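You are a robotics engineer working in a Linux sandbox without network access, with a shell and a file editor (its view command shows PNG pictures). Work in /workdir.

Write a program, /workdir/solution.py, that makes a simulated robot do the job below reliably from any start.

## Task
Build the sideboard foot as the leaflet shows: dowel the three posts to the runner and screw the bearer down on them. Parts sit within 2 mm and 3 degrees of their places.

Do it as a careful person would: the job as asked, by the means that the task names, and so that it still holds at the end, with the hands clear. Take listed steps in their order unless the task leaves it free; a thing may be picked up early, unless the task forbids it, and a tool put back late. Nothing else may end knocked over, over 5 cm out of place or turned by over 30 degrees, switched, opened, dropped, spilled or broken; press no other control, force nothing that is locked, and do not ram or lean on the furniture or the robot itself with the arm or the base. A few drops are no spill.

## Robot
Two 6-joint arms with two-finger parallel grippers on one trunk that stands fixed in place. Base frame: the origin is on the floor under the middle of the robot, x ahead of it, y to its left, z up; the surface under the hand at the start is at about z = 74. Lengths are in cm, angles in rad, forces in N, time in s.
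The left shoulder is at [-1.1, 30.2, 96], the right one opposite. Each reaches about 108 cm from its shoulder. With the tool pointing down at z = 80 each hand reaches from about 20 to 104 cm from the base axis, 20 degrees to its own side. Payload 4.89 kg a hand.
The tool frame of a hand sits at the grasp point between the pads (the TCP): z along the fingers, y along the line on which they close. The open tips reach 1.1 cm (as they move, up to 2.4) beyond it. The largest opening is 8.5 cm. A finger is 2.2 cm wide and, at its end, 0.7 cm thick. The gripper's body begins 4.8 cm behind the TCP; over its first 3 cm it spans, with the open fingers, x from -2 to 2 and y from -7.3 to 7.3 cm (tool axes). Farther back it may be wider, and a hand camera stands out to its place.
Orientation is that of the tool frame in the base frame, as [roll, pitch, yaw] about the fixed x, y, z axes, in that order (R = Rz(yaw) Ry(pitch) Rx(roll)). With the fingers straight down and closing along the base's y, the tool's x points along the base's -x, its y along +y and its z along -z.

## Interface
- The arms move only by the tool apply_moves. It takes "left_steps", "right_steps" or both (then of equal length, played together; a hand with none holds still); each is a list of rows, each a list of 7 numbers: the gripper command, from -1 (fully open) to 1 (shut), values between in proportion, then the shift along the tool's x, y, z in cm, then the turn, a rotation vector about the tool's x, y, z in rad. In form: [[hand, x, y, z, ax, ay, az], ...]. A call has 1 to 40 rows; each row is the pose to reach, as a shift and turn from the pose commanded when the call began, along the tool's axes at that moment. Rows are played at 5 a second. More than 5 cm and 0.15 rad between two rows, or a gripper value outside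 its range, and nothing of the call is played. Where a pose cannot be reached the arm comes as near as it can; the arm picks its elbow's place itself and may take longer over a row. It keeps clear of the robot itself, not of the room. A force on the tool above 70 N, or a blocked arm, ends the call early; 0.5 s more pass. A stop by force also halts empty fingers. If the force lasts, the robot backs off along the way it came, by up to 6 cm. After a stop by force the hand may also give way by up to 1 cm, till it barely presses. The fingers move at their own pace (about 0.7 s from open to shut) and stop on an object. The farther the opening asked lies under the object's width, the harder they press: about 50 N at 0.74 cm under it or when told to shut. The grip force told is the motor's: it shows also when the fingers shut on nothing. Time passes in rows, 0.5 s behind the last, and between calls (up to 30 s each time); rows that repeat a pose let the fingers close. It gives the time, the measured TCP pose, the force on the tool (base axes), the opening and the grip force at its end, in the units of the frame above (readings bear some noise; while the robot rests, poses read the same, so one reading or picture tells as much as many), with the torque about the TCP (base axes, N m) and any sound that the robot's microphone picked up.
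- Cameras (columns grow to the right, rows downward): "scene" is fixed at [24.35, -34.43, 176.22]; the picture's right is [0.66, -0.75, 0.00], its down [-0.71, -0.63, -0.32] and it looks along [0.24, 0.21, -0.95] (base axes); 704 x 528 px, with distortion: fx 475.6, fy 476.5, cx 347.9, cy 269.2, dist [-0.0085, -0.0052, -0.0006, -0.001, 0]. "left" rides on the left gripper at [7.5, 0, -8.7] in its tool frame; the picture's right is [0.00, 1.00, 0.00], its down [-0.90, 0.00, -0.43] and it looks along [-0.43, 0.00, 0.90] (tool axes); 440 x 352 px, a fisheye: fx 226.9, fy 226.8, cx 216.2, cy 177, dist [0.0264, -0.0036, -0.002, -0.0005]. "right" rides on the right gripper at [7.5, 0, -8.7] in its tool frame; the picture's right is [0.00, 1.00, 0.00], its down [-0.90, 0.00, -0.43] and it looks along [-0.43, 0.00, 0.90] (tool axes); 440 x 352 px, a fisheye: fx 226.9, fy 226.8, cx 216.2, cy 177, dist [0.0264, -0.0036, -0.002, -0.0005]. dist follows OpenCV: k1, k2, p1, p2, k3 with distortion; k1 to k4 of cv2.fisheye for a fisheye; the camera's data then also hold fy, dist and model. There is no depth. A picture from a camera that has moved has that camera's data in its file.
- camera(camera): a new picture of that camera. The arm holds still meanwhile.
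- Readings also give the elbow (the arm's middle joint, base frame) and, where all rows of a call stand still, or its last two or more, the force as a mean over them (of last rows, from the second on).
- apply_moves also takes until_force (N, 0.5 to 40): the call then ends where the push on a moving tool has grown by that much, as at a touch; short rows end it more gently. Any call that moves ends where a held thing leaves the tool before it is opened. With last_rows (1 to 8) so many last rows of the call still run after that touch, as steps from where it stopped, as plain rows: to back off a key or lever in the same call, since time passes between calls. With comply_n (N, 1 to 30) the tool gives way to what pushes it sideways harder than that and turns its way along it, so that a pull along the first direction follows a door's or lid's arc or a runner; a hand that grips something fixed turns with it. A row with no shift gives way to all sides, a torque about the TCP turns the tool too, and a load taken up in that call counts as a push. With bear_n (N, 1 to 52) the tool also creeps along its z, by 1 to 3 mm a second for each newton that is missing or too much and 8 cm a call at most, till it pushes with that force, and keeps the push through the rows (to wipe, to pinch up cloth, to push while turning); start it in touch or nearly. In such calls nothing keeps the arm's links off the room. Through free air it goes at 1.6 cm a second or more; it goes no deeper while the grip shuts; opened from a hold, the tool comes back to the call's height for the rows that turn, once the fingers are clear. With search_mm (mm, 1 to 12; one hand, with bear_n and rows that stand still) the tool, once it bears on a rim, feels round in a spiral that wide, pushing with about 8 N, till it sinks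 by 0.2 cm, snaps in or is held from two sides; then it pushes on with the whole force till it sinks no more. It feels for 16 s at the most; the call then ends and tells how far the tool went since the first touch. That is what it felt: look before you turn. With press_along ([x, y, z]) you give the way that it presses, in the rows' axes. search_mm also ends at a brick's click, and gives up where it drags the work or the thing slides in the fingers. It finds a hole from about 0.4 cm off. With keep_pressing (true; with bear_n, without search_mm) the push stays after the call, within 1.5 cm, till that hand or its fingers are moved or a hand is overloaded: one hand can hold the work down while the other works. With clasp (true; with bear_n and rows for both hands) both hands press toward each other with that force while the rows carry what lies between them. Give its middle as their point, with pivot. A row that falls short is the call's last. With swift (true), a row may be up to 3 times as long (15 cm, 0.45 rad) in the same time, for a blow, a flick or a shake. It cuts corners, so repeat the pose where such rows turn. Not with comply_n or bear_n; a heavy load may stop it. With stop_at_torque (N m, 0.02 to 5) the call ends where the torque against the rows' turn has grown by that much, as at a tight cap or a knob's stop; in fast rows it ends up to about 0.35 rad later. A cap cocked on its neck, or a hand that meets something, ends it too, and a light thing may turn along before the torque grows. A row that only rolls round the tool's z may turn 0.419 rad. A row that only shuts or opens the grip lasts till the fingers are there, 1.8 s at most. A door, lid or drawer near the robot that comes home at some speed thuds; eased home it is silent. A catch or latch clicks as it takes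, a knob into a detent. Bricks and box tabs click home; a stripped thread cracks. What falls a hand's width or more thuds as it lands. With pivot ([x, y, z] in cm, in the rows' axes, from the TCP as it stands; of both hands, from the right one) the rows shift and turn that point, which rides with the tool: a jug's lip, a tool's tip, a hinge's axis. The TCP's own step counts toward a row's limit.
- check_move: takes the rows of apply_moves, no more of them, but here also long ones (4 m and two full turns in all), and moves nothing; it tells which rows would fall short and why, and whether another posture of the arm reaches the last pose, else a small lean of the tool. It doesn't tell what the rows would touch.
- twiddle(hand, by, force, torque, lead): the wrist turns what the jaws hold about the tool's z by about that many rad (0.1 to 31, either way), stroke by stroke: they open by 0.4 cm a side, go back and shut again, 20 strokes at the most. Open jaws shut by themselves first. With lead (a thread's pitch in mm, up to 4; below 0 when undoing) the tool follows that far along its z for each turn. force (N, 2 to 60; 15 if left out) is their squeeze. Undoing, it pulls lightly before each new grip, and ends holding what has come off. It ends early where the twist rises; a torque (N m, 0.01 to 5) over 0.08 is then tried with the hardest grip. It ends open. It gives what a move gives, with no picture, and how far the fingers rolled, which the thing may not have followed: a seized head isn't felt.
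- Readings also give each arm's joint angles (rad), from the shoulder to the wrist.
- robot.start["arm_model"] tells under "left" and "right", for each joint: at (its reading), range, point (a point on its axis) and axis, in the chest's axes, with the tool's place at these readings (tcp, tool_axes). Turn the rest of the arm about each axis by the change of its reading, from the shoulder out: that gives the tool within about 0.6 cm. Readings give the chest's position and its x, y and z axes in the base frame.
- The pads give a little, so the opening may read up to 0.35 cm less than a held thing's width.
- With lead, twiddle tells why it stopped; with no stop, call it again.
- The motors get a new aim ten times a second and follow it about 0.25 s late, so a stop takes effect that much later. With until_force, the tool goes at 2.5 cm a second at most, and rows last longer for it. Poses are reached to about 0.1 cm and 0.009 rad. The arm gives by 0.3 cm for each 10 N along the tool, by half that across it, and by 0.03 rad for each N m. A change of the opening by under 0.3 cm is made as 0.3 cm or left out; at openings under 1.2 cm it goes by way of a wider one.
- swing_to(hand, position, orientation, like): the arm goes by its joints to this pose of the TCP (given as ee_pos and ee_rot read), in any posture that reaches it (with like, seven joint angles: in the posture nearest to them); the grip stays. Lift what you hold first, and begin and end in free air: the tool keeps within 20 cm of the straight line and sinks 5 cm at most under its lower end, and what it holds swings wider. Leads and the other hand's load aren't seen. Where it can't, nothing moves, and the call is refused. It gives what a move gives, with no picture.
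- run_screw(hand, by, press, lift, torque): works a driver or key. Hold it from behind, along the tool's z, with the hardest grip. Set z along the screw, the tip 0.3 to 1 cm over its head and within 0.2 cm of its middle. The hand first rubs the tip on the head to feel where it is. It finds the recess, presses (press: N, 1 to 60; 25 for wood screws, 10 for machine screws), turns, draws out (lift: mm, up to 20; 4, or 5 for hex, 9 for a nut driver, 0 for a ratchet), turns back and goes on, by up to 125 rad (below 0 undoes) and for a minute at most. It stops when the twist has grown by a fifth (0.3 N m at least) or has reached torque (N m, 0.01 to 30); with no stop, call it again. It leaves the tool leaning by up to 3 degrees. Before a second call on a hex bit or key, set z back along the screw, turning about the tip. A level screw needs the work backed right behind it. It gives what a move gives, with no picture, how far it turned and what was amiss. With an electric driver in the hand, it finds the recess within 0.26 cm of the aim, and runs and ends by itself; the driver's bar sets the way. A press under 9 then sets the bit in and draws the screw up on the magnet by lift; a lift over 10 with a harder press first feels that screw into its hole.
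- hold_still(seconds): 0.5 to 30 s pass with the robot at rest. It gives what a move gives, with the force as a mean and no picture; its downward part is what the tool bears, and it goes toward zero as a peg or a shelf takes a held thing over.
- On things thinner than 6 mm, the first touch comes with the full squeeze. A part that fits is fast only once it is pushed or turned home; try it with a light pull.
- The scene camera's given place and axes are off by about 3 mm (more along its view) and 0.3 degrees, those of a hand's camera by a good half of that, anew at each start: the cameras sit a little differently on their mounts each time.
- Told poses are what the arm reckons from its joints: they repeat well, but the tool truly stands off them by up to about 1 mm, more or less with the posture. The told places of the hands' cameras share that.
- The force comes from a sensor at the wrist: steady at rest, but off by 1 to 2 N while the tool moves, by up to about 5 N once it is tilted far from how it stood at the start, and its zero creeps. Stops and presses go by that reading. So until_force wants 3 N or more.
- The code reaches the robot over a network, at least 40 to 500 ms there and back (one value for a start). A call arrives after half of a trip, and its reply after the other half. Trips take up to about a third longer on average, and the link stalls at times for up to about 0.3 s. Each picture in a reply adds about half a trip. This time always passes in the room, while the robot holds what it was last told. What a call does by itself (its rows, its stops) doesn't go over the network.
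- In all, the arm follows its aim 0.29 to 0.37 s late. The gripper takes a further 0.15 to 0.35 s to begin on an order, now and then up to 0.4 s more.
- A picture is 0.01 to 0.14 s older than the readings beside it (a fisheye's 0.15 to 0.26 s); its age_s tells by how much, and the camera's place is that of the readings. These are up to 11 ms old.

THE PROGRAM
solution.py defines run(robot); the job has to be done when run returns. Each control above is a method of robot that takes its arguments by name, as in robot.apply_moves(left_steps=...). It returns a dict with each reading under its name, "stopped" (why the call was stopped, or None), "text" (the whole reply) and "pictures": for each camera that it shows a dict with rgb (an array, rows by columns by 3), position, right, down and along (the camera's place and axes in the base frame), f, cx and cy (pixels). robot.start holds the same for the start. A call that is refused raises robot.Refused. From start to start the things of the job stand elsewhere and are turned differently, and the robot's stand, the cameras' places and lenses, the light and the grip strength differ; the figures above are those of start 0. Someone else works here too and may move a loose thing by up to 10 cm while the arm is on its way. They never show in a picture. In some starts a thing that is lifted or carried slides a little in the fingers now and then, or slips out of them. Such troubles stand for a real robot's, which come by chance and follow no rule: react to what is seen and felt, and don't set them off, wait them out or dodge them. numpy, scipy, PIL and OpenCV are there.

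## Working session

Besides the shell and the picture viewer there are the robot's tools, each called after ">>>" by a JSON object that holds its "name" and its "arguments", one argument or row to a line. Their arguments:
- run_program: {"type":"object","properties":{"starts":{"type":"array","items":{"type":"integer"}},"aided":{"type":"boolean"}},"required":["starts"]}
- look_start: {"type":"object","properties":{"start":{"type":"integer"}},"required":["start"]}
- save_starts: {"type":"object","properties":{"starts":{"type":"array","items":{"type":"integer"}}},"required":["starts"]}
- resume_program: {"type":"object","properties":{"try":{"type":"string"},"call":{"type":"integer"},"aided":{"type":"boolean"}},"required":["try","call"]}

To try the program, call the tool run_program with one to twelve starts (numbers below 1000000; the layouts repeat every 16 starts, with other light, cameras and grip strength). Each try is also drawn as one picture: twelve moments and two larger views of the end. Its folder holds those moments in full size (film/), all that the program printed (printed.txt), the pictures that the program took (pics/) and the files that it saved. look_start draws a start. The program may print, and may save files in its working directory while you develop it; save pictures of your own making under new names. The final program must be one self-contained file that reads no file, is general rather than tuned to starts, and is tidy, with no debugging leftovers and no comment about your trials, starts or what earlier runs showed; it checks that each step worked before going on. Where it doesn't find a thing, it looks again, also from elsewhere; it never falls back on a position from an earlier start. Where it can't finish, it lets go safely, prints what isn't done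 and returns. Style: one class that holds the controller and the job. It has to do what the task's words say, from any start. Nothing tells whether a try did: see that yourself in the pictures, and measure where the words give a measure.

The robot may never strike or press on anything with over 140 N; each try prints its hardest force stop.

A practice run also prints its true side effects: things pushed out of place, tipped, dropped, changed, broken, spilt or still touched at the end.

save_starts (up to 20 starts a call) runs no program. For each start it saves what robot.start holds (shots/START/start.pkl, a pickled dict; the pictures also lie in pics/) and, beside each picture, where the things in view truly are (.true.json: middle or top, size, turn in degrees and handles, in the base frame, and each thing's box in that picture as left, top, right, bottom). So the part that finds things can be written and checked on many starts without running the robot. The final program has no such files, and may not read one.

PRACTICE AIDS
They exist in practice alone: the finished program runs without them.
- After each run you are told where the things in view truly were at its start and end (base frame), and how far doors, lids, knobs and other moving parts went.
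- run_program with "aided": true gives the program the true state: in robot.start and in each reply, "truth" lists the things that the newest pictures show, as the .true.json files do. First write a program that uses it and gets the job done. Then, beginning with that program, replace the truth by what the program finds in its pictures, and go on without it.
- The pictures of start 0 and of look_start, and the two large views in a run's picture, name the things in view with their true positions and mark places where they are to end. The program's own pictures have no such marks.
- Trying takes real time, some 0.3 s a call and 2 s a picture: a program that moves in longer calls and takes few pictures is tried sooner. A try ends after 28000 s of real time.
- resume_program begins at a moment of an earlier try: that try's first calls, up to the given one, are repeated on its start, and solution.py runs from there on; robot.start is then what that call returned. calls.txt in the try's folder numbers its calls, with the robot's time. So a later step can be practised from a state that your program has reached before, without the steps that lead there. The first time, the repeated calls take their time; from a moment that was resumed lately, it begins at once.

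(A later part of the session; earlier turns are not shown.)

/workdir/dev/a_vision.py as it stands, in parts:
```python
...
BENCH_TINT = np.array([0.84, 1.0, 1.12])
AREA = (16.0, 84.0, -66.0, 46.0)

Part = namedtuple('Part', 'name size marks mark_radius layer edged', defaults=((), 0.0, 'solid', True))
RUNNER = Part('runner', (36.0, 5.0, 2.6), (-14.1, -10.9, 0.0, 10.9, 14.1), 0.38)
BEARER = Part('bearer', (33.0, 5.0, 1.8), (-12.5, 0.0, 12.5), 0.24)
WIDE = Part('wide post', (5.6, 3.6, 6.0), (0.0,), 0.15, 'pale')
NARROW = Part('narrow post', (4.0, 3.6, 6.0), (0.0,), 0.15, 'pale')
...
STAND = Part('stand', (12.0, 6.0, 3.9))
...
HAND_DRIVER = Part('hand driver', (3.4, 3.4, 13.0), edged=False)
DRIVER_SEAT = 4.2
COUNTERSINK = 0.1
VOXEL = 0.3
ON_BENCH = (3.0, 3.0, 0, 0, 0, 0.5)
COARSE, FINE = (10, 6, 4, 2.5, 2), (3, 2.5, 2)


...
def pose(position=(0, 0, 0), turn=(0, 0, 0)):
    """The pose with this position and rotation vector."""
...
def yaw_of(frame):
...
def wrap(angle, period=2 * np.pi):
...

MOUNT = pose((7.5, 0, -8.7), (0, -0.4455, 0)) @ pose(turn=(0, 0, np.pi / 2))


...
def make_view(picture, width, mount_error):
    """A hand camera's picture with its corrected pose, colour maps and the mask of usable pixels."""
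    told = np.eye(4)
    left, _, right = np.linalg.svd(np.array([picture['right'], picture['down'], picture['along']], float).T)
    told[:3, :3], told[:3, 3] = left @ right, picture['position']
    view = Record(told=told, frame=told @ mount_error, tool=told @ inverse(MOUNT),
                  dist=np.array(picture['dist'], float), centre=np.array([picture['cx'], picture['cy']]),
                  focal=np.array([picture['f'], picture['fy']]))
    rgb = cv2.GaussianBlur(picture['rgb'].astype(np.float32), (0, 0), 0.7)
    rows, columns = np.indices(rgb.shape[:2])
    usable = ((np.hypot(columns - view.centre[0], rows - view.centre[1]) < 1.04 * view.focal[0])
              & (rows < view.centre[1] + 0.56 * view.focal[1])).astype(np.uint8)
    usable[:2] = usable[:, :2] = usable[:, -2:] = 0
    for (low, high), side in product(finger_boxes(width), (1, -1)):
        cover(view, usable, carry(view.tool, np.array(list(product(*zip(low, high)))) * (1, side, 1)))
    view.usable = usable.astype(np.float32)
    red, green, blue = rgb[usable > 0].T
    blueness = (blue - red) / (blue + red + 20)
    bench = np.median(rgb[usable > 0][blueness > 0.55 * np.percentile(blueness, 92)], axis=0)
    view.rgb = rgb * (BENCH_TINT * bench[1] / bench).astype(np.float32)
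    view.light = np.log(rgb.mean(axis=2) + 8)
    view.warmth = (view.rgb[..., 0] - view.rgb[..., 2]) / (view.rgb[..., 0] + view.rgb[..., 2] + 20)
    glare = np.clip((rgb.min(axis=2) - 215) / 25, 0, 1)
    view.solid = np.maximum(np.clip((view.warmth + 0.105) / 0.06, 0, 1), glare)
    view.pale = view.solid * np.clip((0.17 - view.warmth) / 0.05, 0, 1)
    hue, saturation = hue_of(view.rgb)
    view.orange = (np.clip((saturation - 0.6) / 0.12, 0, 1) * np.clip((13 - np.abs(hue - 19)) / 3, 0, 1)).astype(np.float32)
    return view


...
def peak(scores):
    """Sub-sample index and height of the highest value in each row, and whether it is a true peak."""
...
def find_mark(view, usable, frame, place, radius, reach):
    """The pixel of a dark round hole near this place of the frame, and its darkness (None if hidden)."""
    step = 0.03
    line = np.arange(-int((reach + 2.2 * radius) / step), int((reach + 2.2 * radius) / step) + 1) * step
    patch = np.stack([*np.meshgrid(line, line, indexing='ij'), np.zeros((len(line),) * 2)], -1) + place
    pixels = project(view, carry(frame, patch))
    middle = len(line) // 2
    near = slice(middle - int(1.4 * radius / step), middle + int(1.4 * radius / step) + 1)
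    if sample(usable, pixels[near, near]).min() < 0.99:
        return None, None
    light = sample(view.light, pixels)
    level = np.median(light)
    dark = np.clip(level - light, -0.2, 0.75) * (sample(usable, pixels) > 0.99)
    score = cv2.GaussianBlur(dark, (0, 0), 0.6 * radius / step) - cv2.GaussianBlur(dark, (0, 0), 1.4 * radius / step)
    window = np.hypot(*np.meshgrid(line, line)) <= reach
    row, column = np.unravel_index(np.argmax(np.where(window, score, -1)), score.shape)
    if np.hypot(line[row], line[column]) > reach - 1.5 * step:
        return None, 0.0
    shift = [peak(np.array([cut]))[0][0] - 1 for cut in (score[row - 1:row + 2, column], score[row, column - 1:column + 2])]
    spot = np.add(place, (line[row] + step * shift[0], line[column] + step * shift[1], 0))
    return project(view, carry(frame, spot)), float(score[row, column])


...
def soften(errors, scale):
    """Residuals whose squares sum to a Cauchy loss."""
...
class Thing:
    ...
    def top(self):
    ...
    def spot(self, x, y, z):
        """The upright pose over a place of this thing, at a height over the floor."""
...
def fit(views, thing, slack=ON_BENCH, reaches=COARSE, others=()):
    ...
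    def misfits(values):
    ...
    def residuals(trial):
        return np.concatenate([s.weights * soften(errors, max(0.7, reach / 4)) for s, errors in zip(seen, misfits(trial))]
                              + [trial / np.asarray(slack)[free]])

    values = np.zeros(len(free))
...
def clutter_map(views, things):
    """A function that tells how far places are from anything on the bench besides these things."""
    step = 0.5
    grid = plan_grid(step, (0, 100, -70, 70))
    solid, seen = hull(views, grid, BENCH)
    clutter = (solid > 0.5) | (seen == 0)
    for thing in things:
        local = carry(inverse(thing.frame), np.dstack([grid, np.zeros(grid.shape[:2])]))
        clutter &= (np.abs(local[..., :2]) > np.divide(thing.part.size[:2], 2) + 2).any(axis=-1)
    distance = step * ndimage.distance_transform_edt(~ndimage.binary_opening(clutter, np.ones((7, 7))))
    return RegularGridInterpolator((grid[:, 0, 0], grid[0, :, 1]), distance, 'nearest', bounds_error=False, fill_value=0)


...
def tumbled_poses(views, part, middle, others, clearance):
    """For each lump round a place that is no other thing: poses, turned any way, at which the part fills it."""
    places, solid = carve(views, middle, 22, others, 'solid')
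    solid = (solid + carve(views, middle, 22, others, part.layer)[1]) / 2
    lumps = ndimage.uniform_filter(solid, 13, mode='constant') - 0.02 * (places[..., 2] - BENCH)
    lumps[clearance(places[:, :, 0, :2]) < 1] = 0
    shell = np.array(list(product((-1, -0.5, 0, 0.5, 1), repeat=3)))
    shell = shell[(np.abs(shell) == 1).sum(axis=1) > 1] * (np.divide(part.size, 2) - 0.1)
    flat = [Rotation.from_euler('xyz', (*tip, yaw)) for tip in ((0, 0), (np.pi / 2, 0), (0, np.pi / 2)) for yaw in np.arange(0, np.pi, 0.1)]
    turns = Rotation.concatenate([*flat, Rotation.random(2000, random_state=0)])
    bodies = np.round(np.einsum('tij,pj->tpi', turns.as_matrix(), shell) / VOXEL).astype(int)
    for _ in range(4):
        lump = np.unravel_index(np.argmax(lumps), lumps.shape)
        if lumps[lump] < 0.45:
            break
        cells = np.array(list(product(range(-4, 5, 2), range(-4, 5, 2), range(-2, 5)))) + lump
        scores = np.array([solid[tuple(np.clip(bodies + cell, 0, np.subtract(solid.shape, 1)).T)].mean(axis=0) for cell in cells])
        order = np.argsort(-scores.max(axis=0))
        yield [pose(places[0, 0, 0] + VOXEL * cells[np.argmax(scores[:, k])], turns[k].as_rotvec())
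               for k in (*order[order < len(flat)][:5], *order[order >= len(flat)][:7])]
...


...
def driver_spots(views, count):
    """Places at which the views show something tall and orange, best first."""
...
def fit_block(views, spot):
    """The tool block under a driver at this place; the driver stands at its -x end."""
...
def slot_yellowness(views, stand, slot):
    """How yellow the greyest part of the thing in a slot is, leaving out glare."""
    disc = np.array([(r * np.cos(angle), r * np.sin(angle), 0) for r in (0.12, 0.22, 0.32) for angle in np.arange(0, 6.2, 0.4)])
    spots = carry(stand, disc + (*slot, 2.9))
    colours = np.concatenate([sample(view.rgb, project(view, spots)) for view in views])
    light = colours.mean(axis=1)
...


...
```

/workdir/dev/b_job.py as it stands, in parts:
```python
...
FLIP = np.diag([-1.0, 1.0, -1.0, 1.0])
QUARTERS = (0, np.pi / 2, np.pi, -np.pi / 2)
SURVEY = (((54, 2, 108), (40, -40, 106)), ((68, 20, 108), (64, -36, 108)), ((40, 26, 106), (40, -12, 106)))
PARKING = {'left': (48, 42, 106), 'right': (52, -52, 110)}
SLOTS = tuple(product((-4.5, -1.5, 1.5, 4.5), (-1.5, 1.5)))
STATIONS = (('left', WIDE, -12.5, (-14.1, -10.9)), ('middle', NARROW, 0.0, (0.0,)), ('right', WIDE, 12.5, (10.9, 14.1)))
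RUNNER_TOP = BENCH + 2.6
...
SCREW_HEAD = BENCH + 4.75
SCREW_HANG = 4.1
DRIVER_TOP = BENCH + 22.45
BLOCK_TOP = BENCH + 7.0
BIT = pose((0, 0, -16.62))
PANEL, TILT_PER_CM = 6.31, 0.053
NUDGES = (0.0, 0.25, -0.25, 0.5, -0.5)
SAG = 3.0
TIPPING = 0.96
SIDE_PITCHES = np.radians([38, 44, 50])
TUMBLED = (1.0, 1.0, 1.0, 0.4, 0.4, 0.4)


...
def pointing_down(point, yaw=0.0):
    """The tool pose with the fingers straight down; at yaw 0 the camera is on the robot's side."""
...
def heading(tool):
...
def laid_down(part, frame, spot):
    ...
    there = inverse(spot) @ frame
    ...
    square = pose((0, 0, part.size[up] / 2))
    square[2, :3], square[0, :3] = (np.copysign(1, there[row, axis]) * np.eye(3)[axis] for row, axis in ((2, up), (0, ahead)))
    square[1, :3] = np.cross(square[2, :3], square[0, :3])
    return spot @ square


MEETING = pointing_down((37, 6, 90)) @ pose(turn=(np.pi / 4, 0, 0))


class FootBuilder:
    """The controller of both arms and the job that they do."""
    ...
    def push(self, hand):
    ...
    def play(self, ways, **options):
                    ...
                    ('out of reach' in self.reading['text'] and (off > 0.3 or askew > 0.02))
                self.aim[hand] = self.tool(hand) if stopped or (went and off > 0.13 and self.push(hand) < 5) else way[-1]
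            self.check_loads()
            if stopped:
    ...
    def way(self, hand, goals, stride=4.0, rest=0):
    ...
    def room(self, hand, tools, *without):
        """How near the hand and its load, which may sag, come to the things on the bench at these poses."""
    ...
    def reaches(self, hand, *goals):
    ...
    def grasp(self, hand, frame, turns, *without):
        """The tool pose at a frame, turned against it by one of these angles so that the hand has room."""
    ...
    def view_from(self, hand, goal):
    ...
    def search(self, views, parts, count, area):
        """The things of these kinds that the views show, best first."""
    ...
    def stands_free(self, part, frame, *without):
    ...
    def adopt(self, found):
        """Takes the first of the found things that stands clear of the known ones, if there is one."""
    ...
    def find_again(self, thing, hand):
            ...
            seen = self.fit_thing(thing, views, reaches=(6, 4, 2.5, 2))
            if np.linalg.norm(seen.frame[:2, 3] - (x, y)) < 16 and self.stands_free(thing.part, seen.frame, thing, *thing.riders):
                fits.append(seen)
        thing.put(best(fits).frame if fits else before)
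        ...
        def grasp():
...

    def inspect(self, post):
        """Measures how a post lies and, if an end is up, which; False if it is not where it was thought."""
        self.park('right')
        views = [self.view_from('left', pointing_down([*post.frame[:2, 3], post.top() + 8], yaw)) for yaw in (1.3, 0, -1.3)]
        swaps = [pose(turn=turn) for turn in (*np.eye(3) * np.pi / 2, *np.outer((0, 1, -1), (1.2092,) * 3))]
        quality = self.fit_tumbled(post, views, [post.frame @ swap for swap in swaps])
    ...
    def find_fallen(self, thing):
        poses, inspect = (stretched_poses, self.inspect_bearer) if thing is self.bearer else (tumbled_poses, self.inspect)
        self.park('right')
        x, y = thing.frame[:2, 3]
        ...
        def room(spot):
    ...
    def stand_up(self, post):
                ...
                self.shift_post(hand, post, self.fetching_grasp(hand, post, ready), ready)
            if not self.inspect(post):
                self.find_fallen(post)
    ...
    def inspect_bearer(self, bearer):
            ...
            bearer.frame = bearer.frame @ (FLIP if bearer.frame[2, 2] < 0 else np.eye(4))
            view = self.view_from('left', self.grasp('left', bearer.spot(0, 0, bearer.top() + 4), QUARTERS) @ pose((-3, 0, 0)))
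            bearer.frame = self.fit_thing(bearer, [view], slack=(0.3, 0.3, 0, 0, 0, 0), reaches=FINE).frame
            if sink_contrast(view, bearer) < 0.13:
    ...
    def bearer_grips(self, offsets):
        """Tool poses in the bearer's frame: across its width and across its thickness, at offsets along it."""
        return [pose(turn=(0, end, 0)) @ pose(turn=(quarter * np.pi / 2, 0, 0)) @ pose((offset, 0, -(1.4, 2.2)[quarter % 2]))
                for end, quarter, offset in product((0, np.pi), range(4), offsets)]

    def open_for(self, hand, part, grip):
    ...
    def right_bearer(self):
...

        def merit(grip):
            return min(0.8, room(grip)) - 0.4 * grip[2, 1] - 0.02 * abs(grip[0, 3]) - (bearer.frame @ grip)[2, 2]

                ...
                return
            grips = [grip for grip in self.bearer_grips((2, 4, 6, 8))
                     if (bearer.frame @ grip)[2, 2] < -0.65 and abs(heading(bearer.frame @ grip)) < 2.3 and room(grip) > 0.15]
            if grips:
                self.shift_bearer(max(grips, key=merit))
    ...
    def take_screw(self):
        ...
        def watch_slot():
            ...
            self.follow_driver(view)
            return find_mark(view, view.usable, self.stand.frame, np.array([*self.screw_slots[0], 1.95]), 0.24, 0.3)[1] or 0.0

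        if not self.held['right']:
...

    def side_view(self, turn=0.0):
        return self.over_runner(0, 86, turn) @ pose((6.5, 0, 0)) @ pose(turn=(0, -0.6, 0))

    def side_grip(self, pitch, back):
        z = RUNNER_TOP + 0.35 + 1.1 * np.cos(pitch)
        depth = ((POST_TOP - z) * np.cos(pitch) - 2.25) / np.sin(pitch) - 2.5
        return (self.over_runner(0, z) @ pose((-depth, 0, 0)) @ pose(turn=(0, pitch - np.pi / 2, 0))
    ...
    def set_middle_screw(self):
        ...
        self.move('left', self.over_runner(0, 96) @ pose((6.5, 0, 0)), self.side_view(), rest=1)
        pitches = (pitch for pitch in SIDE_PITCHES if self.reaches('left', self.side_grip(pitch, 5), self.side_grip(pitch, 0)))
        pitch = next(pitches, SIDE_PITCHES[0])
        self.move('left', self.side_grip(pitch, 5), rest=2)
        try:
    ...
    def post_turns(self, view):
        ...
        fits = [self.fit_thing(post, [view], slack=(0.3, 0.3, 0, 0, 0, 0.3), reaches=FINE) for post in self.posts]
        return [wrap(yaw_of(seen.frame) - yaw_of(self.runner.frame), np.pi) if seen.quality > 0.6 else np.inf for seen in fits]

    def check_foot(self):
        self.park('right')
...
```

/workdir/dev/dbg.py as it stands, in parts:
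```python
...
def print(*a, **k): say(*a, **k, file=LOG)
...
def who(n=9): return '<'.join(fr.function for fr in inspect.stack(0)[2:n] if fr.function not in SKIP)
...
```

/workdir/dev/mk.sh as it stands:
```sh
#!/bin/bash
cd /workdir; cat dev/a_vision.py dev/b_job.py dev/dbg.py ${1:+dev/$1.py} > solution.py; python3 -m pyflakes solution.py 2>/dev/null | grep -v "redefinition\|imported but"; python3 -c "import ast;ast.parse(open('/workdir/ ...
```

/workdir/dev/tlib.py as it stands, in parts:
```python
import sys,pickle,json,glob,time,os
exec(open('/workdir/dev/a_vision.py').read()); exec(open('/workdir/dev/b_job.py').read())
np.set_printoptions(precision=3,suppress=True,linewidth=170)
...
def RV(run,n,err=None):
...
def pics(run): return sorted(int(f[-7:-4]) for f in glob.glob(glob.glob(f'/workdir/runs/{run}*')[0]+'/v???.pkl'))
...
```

```bash
cd /workdir; cp dev/a_vision.py dev/a_vision_037pre.py; cp dev/b_job.py dev/b_job_037pre.py; cat > /tmp/wrap.py <<'EOF'
def sub(path, pairs):
    s = open(path).read()
    for a, b in pairs:
        assert s.count(a) == 1, (s.count(a), a)
        s = s.replace(a, b)
    open(path, 'w').write(s)

sub('dev/a_vision.py', [
("""    view.orange = (np.clip((saturation - 0.6) / 0.12, 0, 1) * np.clip((13 - np.abs(hue - 19)) / 3, 0, 1)).astype(np.float32)
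""", """    orange = np.clip((saturation - 0.6) / 0.12, 0, 1) * np.clip((13 - np.abs(hue - 19)) / 3, 0, 1)
    view.orange = orange.astype(np.float32)
"""),
("""    shift = [peak(np.array([cut]))[0][0] - 1 for cut in (score[row - 1:row + 2, column], score[row, column - 1:column + 2])]
""", """    cuts = score[row - 1:row + 2, column], score[row, column - 1:column + 2]
    shift = [peak(np.array([cut]))[0][0] - 1 for cut in cuts]
"""),
("""        return np.concatenate([s.weights * soften(errors, max(0.7, reach / 4)) for s, errors in zip(seen, misfits(trial))]
                              + [trial / np.asarray(slack)[free]])
""", """        terms = [s.weights * soften(errors, max(0.7, reach / 4)) for s, errors in zip(seen, misfits(trial))]
        return np.concatenate(terms + [trial / np.asarray(slack)[free]])
"""),
("""    return RegularGridInterpolator((grid[:, 0, 0], grid[0, :, 1]), distance, 'nearest', bounds_error=False, fill_value=0)
""", """    axes = grid[:, 0, 0], grid[0, :, 1]
    return RegularGridInterpolator(axes, distance, 'nearest', bounds_error=False, fill_value=0)
"""),
("""    flat = [Rotation.from_euler('xyz', (*tip, yaw)) for tip in ((0, 0), (np.pi / 2, 0), (0, np.pi / 2)) for yaw in np.arange(0, np.pi, 0.1)]
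""", """    flat = [Rotation.from_euler('xyz', (*tip, yaw))
            for tip in ((0, 0), (np.pi / 2, 0), (0, np.pi / 2)) for yaw in np.arange(0, np.pi, 0.1)]
"""),
("""        scores = np.array([solid[tuple(np.clip(bodies + cell, 0, np.subtract(solid.shape, 1)).T)].mean(axis=0) for cell in cells])
""", """        scores = np.array([solid[tuple(np.clip(bodies + cell, 0, np.subtract(solid.shape, 1)).T)].mean(axis=0)
                           for cell in cells])
"""),
("""    disc = np.array([(r * np.cos(angle), r * np.sin(angle), 0) for r in (0.12, 0.22, 0.32) for angle in np.arange(0, 6.2, 0.4)])
""", """    disc = np.array([(radius * np.cos(angle), radius * np.sin(angle), 0)
                     for radius in (0.12, 0.22, 0.32) for angle in np.arange(0, 6.2, 0.4)])
"""),
("""DRIVER_SEAT = 4.2
COUNTERSINK = 0.1
VOXEL = 0.3
ON_BENCH = (3.0, 3.0, 0, 0, 0, 0.5)
COARSE, FINE = (10, 6, 4, 2.5, 2), (3, 2.5, 2)
""", """DRIVER_SEAT = 4.2                                # from the middle of the block to each tool's hole
COUNTERSINK = 0.1                                # how deep under the bearer's top its holes show
VOXEL = 0.3
ON_BENCH = (3.0, 3.0, 0, 0, 0, 0.5)              # a fit's slack for a thing that rests flat
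TUMBLED = (1.0, 1.0, 1.0, 0.4, 0.4, 0.4)         # and for one that may lie any way
COARSE, FINE = (10, 6, 4, 2.5, 2), (3, 2.5, 2)   # how many pixels off a fit looks for edges, round by round
"""),
("""AREA = (16.0, 84.0, -66.0, 46.0)
""", """AREA = (16.0, 84.0, -66.0, 46.0)                 # the searched part of the bench: x from, to, y from, to
"""),
("""MOUNT = pose((7.5, 0, -8.7), (0, -0.4455, 0)) @ pose(turn=(0, 0, np.pi / 2))
""", """MOUNT = pose((7.5, 0, -8.7), (0, -0.4455, 0)) @ pose(turn=(0, 0, np.pi / 2))   # a hand's camera in the tool frame
"""),
])

sub('dev/b_job.py', [
("""    square[2, :3], square[0, :3] = (np.copysign(1, there[row, axis]) * np.eye(3)[axis] for row, axis in ((2, up), (0, ahead)))
""", """    for row, axis in ((2, up), (0, ahead)):
        square[row, :3] = np.copysign(1, there[row, axis]) * np.eye(3)[axis]
"""),
("""                self.aim[hand] = self.tool(hand) if stopped or (went and off > 0.13 and self.push(hand) < 5) else way[-1]
""", """                lagging = went and off > 0.13 and self.push(hand) < 5
                self.aim[hand] = self.tool(hand) if stopped or lagging else way[-1]
"""),
("""            if np.linalg.norm(seen.frame[:2, 3] - (x, y)) < 16 and self.stands_free(thing.part, seen.frame, thing, *thing.riders):
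""", """            near = np.linalg.norm(seen.frame[:2, 3] - (x, y)) < 16
            if near and self.stands_free(thing.part, seen.frame, thing, *thing.riders):
"""),
("""        views = [self.view_from('left', pointing_down([*post.frame[:2, 3], post.top() + 8], yaw)) for yaw in (1.3, 0, -1.3)]
""", """        over = [*post.frame[:2, 3], post.top() + 8]
        views = [self.view_from('left', pointing_down(over, yaw)) for yaw in (1.3, 0, -1.3)]
"""),
("""        poses, inspect = (stretched_poses, self.inspect_bearer) if thing is self.bearer else (tumbled_poses, self.inspect)
""", """        poses = stretched_poses if thing is self.bearer else tumbled_poses
        inspect = self.inspect_bearer if thing is self.bearer else self.inspect_post
"""),
("    def inspect(self, post):", "    def inspect_post(self, post):"),
("            if not self.inspect(post):", "            if not self.inspect_post(post):"),
("""            view = self.view_from('left', self.grasp('left', bearer.spot(0, 0, bearer.top() + 4), QUARTERS) @ pose((-3, 0, 0)))
""", """            close = self.grasp('left', bearer.spot(0, 0, bearer.top() + 4), QUARTERS)
            view = self.view_from('left', close @ pose((-3, 0, 0)))
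"""),
("""        return [pose(turn=(0, end, 0)) @ pose(turn=(quarter * np.pi / 2, 0, 0)) @ pose((offset, 0, -(1.4, 2.2)[quarter % 2]))
                for end, quarter, offset in product((0, np.pi), range(4), offsets)]
""", """        backs = (1.4, 2.2, 1.4, 2.2)
        return [pose(turn=(0, end, 0)) @ pose(turn=(quarter * np.pi / 2, 0, 0)) @ pose((offset, 0, -backs[quarter]))
                for end, quarter, offset in product((0, np.pi), range(4), offsets)]
"""),
("""            grips = [grip for grip in self.bearer_grips((2, 4, 6, 8))
                     if (bearer.frame @ grip)[2, 2] < -0.65 and abs(heading(bearer.frame @ grip)) < 2.3 and room(grip) > 0.15]
""", """            grips = [grip for grip in self.bearer_grips((2, 4, 6, 8)) if workable(grip)]
"""),
("""        def merit(grip):
""", """        def workable(grip):
            tool = bearer.frame @ grip
            return tool[2, 2] < -0.65 and abs(heading(tool)) < 2.3 and room(grip) > 0.15

        def merit(grip):
"""),
("""            return find_mark(view, view.usable, self.stand.frame, np.array([*self.screw_slots[0], 1.95]), 0.24, 0.3)[1] or 0.0
""", """            mouth = np.array([*self.screw_slots[0], STAND.size[2] / 2])
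            return find_mark(view, view.usable, self.stand.frame, mouth, 0.24, 0.3)[1] or 0.0
"""),
("""        pitches = (pitch for pitch in SIDE_PITCHES if self.reaches('left', self.side_grip(pitch, 5), self.side_grip(pitch, 0)))
""", """        pitches = (pitch for pitch in SIDE_PITCHES
                   if self.reaches('left', self.side_grip(pitch, 5), self.side_grip(pitch, 0)))
"""),
("""        return [wrap(yaw_of(seen.frame) - yaw_of(self.runner.frame), np.pi) if seen.quality > 0.6 else np.inf for seen in fits]
""", """        return [wrap(yaw_of(seen.frame) - yaw_of(self.runner.frame), np.pi) if seen.quality > 0.6 else np.inf
                for seen in fits]
"""),
("""SCREW_HANG = 4.1
""", """SCREW_HANG = 4.1                         # how far a screw hangs down from the bit
"""),
("""BIT = pose((0, 0, -16.62))
PANEL, TILT_PER_CM = 6.31, 0.053
NUDGES = (0.0, 0.25, -0.25, 0.5, -0.5)
SAG = 3.0
TIPPING = 0.96
SIDE_PITCHES = np.radians([38, 44, 50])
TUMBLED = (1.0, 1.0, 1.0, 0.4, 0.4, 0.4)
""", """BIT = pose((0, 0, -16.62))               # the tip of the bit in the driver's frame
PANEL, TILT_PER_CM = 6.31, 0.053         # the driver's dark panel: its length, and the tilt that seems to add 1 cm
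NUDGES = (0.0, 0.25, -0.25, 0.5, -0.5)   # offsets of the bit for one attempt after another
SAG = 3.0                                # how far a load may slide down in the fingers
TIPPING = 0.96                           # the hand's lean as it grips a post to tip it
SIDE_PITCHES = np.radians([38, 44, 50])  # the hand's slopes for reaching under the bearer
"""),
("""MEETING = pointing_down((37, 6, 90)) @ pose(turn=(np.pi / 4, 0, 0))


""", ""),
("""PARKING = {'left': (48, 42, 106), 'right': (52, -52, 110)}
""", """PARKING = {'left': (48, 42, 106), 'right': (52, -52, 110)}
MEETING = pose((37, 6, 90)) @ FLIP @ pose(turn=(np.pi / 4, 0, 0))   # the left hand's pose for handing over
"""),
("""    def side_view(self, turn=0.0):
""", """    def side_view(self, turn=0.0):
        \"\"\"The tool pose from which the camera sees the posts under the bearer.\"\"\"
"""),
("""    def side_grip(self, pitch, back):
""", """    def side_grip(self, pitch, back):
        \"\"\"The tool pose that slopes in under the bearer to the narrow post, drawn back by this much.\"\"\"
"""),
])
EOF
python3 /tmp/wrap.py; grep -n '.\{121,\}' dev/a_vision.py dev/b_job.py; bash dev/mk.sh; python3 - <<'EOF'
exec(open('/workdir/dev/tlib.py').read())
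print(np.allclose(MEETING, pointing_down((37, 6, 90)) @ pose(turn=(np.pi / 4, 0, 0))), STAND.size[2]/2)
EOF
ls runs | tail -30
```

```text
True 1.95
031_start131
031_start137
032_start138
032_start139
032_start140
032_start141
032_start142
032_start143
032_start144
032_start145
032_start146
032_start147
032_start148
032_start149
033_start139
034_start139
035_start139
035_start140
035_start147
036_start150
036_start151
036_start152
036_start153
036_start154
036_start155
036_start156
036_start157
036_start158
036_start160
036_start161
```

```bash
cd /workdir; cat > dev/t39.py <<'EOF'
exec(open('/workdir/dev/tlib.py').read())
from multiprocessing import Pool
def do(run):
    name=os.path.basename(run); P=pics(name)
    if len(P)<6: return ''
    vs=[RV(name,n,np.eye(4)) for n in P[:6]]
    if not vs[0].who.startswith('survey'): return ''
    out=[]
    for widen in (0,100):
        t0=time.time()
        self=FootBuilder(Fake); views=vs
        def zone(right, left): return (*AREA[:2], max(AREA[2], right - widen), min(AREA[3], left + widen))
        boards = self.search(views, [RUNNER, BEARER], 4, zone(-40, 20))
        self.runner = self.runner or self.adopt(seen for seen in boards if seen.part is RUNNER)
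        self.bearer = self.bearer or self.adopt(seen for seen in boards if seen.part is BEARER and self.runner)
        blocks = (fit_block(views, spot) for spot in driver_spots(views, 3))
        self.block = self.block or self.adopt(seen for seen in blocks if seen.quality > 0.45)
        stands = self.search(views, [STAND], 5, zone(-66, 0))
        self.stand = self.stand or self.adopt(seen for seen in stands if seen.quality > 0.6)
        posts = self.search(views, [WIDE, NARROW], 6, zone(-5, 40))
        self.posts += filter(None, [self.adopt(posts) for _ in range(3 - len(self.posts))])
        T=[t for v in vs for t in v.truth]
        r=[]
        for th,key in [(self.runner,'foot runner'),(self.bearer,'foot bearer'),(self.block,'tool block'),(self.stand,'screw stand')]+[(p,'post') for p in self.posts]:
            c=[np.linalg.norm(np.array(t['centre'][:2])-th.frame[:2,3]) for t in T if key in t['name']] if th else None
            r.append('NONE' if th is None else ('%.1f'%min(c) if c and min(c)<1.2 else 'BAD'))
        out.append(' '.join(r)+' %.0fs'%(time.time()-t0))
    return name+' '+' | '.join(out)
with Pool(2) as p:
    for r in p.imap(do,sorted(glob.glob('/workdir/runs/036*')+glob.glob('/workdir/runs/032*')+glob.glob('/workdir/runs/030*'))):
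        if r: print(r,flush=True)
EOF
OMP_NUM_THREADS=1 timeout 560 python3 dev/t39.py
```

```text
030_start128 0.2 0.2 0.2 0.1 0.2 0.2 0.2 5s | 0.2 0.2 0.2 0.1 0.2 0.2 0.2 7s
030_start129 0.3 0.2 0.3 BAD 0.2 0.3 0.3 5s | 0.3 0.2 0.3 BAD 0.2 0.3 0.3 6s
030_start130 0.1 0.1 BAD 0.1 0.1 0.1 0.0 5s | 0.1 0.1 BAD 0.1 0.1 0.1 0.0 6s
030_start131 0.4 0.3 BAD BAD 0.4 0.4 0.5 5s | 0.4 0.3 BAD BAD 0.4 0.4 0.5 6s
032_start138 0.1 0.1 BAD 0.2 0.1 0.1 0.1 5s | 0.1 0.1 BAD 0.2 0.1 0.1 0.1 7s
032_start139 0.2 0.2 0.3 BAD 0.2 0.2 0.2 6s | 0.2 0.2 0.3 BAD 0.2 0.2 0.2 6s
032_start140 0.3 0.2 0.3 0.3 0.2 0.3 0.2 5s | 0.3 0.2 0.3 0.3 0.2 0.3 0.2 6s
032_start141 0.2 0.2 BAD BAD 0.2 0.2 0.1 5s | 0.2 0.2 BAD BAD 0.2 0.2 0.1 6s
032_start142 0.0 0.1 0.1 BAD 0.1 0.1 0.0 6s | 0.0 0.1 0.1 BAD 0.1 0.1 0.0 7s
032_start143 0.2 0.3 BAD BAD 0.2 0.1 0.2 5s | 0.2 0.3 BAD BAD 0.2 0.1 0.2 7s
032_start144 0.1 0.2 0.2 0.4 0.2 0.2 0.1 5s | 0.1 0.2 0.2 0.4 0.2 0.2 0.1 7s
032_start145 0.2 0.2 BAD BAD 0.3 0.2 0.2 5s | 0.2 0.2 BAD BAD 0.3 0.2 0.2 6s
032_start146 0.1 0.1 0.2 0.2 0.2 0.2 0.1 5s | 0.1 0.1 0.2 0.2 0.2 0.2 0.1 6s
032_start147 0.1 0.1 0.1 BAD 0.4 0.3 0.4 6s | 0.1 0.1 0.1 BAD 0.4 0.3 0.4 7s
032_start148 0.1 0.0 0.0 0.2 0.2 0.2 0.2 6s | 0.1 0.0 0.0 0.2 0.2 0.2 0.2 7s
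032_start149 0.2 0.1 0.1 BAD 0.2 0.3 0.2 5s | 0.2 0.1 0.1 BAD 0.2 0.3 0.2 7s
036_start150 0.4 0.2 BAD 0.1 0.3 0.3 0.3 6s | 0.4 0.2 BAD 0.1 0.3 0.3 0.3 7s
036_start151 0.1 0.1 BAD BAD 0.2 0.1 0.3 6s | 0.1 0.1 BAD BAD 0.2 0.1 0.3 7s
036_start152 0.2 0.4 BAD 0.5 0.2 0.2 0.1 5s | 0.2 0.4 BAD 0.5 0.2 0.2 0.1 7s
036_start153 0.1 0.1 BAD BAD 0.3 0.3 0.3 6s | 0.1 0.1 BAD BAD 0.3 0.3 0.3 7s
036_start154 0.2 0.1 BAD 0.1 0.1 0.3 0.3 5s | 0.2 0.1 BAD 0.1 0.1 0.3 0.3 7s
036_start155 0.4 0.3 BAD BAD 0.3 0.3 0.3 5s | 0.4 0.3 BAD BAD 0.3 0.3 0.3 7s
036_start156 0.4 0.3 0.4 0.5 0.2 0.2 0.1 5s | 0.4 0.3 0.4 0.5 0.2 0.2 0.1 6s
036_start157 0.1 0.1 BAD BAD 0.1 0.0 0.1 5s | 0.1 0.1 BAD BAD 0.1 0.0 0.1 7s
036_start158 0.1 0.2 BAD BAD 0.3 0.3 0.3 6s | 0.1 0.2 BAD BAD 0.3 0.3 0.3 7s
036_start160 0.2 0.3 0.3 0.3 0.1 0.2 0.2 5s | 0.2 0.3 0.3 0.3 0.1 0.2 0.2 7s
036_start161 0.2 0.3 BAD BAD 0.3 0.2 0.3 6s | 0.2 0.3 BAD BAD 0.3 0.2 0.3 7s
```

```bash
cd /workdir; sed -i "s|T=\[t for v in vs for t in v.truth\]|T=[t for n in P[:30] for t in (pickle.load(open(glob.glob(f'/workdir/runs/{name}*')[0]+f'/v{n:03d}.pkl','rb'))['truth'] or [])]|; s|else 'BAD'))|else 'BAD%s'%(np.round(min(c),1) if c else '?')))|" dev/t39.py; OMP_NUM_THREADS=1 timeout 560 python3 dev/t39.py
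```

```text
030_start128 0.2 0.2 0.2 0.1 0.2 0.2 0.2 5s | 0.2 0.2 0.2 0.1 0.2 0.2 0.2 6s
030_start129 0.3 0.2 0.3 0.2 0.2 0.3 0.3 5s | 0.3 0.2 0.3 0.2 0.2 0.3 0.3 6s
030_start130 0.1 0.1 0.3 0.1 0.1 0.1 0.0 6s | 0.1 0.1 0.3 0.1 0.1 0.1 0.0 6s
030_start131 0.4 0.3 0.3 0.3 0.4 0.4 0.5 6s | 0.4 0.3 0.3 0.3 0.4 0.4 0.5 6s
032_start138 0.1 0.1 BAD? 0.2 0.1 0.1 0.1 5s | 0.1 0.1 BAD? 0.2 0.1 0.1 0.1 6s
032_start139 0.1 0.2 0.3 0.2 0.2 0.2 0.2 5s | 0.1 0.2 0.3 0.2 0.2 0.2 0.2 6s
032_start140 0.3 0.2 0.3 0.3 0.2 0.3 0.2 4s | 0.3 0.2 0.3 0.3 0.2 0.3 0.2 5s
032_start141 0.2 0.2 BAD? 0.3 0.2 0.2 0.1 5s | 0.2 0.2 BAD? 0.3 0.2 0.2 0.1 6s
032_start142 0.0 0.1 0.1 0.0 0.1 0.1 0.0 5s | 0.0 0.1 0.1 0.0 0.1 0.1 0.0 6s
032_start143 0.1 0.3 0.3 0.3 0.2 0.1 0.2 5s | 0.1 0.3 0.3 0.3 0.2 0.1 0.2 6s
032_start144 0.1 0.2 0.2 0.4 0.2 0.2 0.1 5s | 0.1 0.2 0.2 0.4 0.2 0.2 0.1 6s
032_start145 0.1 0.2 BAD? 0.3 0.3 0.2 0.2 5s | 0.1 0.2 BAD? 0.3 0.3 0.2 0.2 6s
032_start146 0.1 0.1 0.2 0.2 0.2 0.2 0.1 6s | 0.1 0.1 0.2 0.2 0.2 0.2 0.1 6s
032_start147 0.1 0.1 0.1 0.1 0.4 0.3 0.4 6s | 0.1 0.1 0.1 0.1 0.4 0.3 0.4 7s
032_start148 0.1 0.0 0.0 0.2 0.2 0.2 0.2 5s | 0.1 0.0 0.0 0.2 0.2 0.2 0.2 6s
032_start149 0.2 0.1 0.1 0.1 0.2 0.3 0.2 5s | 0.2 0.1 0.1 0.1 0.2 0.3 0.2 6s
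036_start150 0.4 0.2 0.2 0.1 0.3 0.3 0.3 5s | 0.4 0.2 0.2 0.1 0.3 0.3 0.3 6s
036_start151 0.1 0.1 0.1 0.1 0.2 0.1 0.3 6s | 0.1 0.1 0.1 0.1 0.2 0.1 0.3 7s
036_start152 0.1 0.4 BAD? 0.5 0.2 0.2 0.1 5s | 0.1 0.4 BAD? 0.5 0.2 0.2 0.1 7s
036_start153 0.1 0.1 0.0 0.1 0.3 0.3 0.3 6s | 0.1 0.1 0.0 0.1 0.3 0.3 0.3 7s
036_start154 0.1 0.1 BAD? 0.1 0.1 0.3 0.3 5s | 0.1 0.1 BAD? 0.1 0.1 0.3 0.3 7s
036_start155 0.4 0.3 0.5 0.4 0.3 0.3 0.3 6s | 0.4 0.3 0.5 0.4 0.3 0.3 0.3 7s
036_start156 0.4 0.3 0.4 0.5 0.2 0.2 0.1 5s | 0.4 0.3 0.4 0.5 0.2 0.2 0.1 6s
036_start157 0.0 0.1 BAD? 0.1 0.1 0.0 0.1 5s | 0.0 0.1 BAD? 0.1 0.1 0.0 0.1 7s
036_start158 0.1 0.2 BAD? 0.3 0.3 0.3 0.3 6s | 0.1 0.2 BAD? 0.3 0.3 0.3 0.3 7s
036_start160 0.1 0.3 0.3 0.3 0.1 0.2 0.2 5s | 0.1 0.3 0.3 0.3 0.1 0.2 0.2 7s
036_start161 0.1 0.3 BAD? 0.3 0.3 0.2 0.3 5s | 0.1 0.3 BAD? 0.3 0.3 0.2 0.3 6s
```

```bash
cd /workdir; cat dev/a_vision.py dev/b_job.py > solution.py; python3 -m pyflakes solution.py; cp solution.py dev/final_037.py; wc solution.py; grep -n "open(\|truth\|pickle" solution.py
```

```text
 1636  9382 82291 solution.py
python3.13: No module named pyflakes
```

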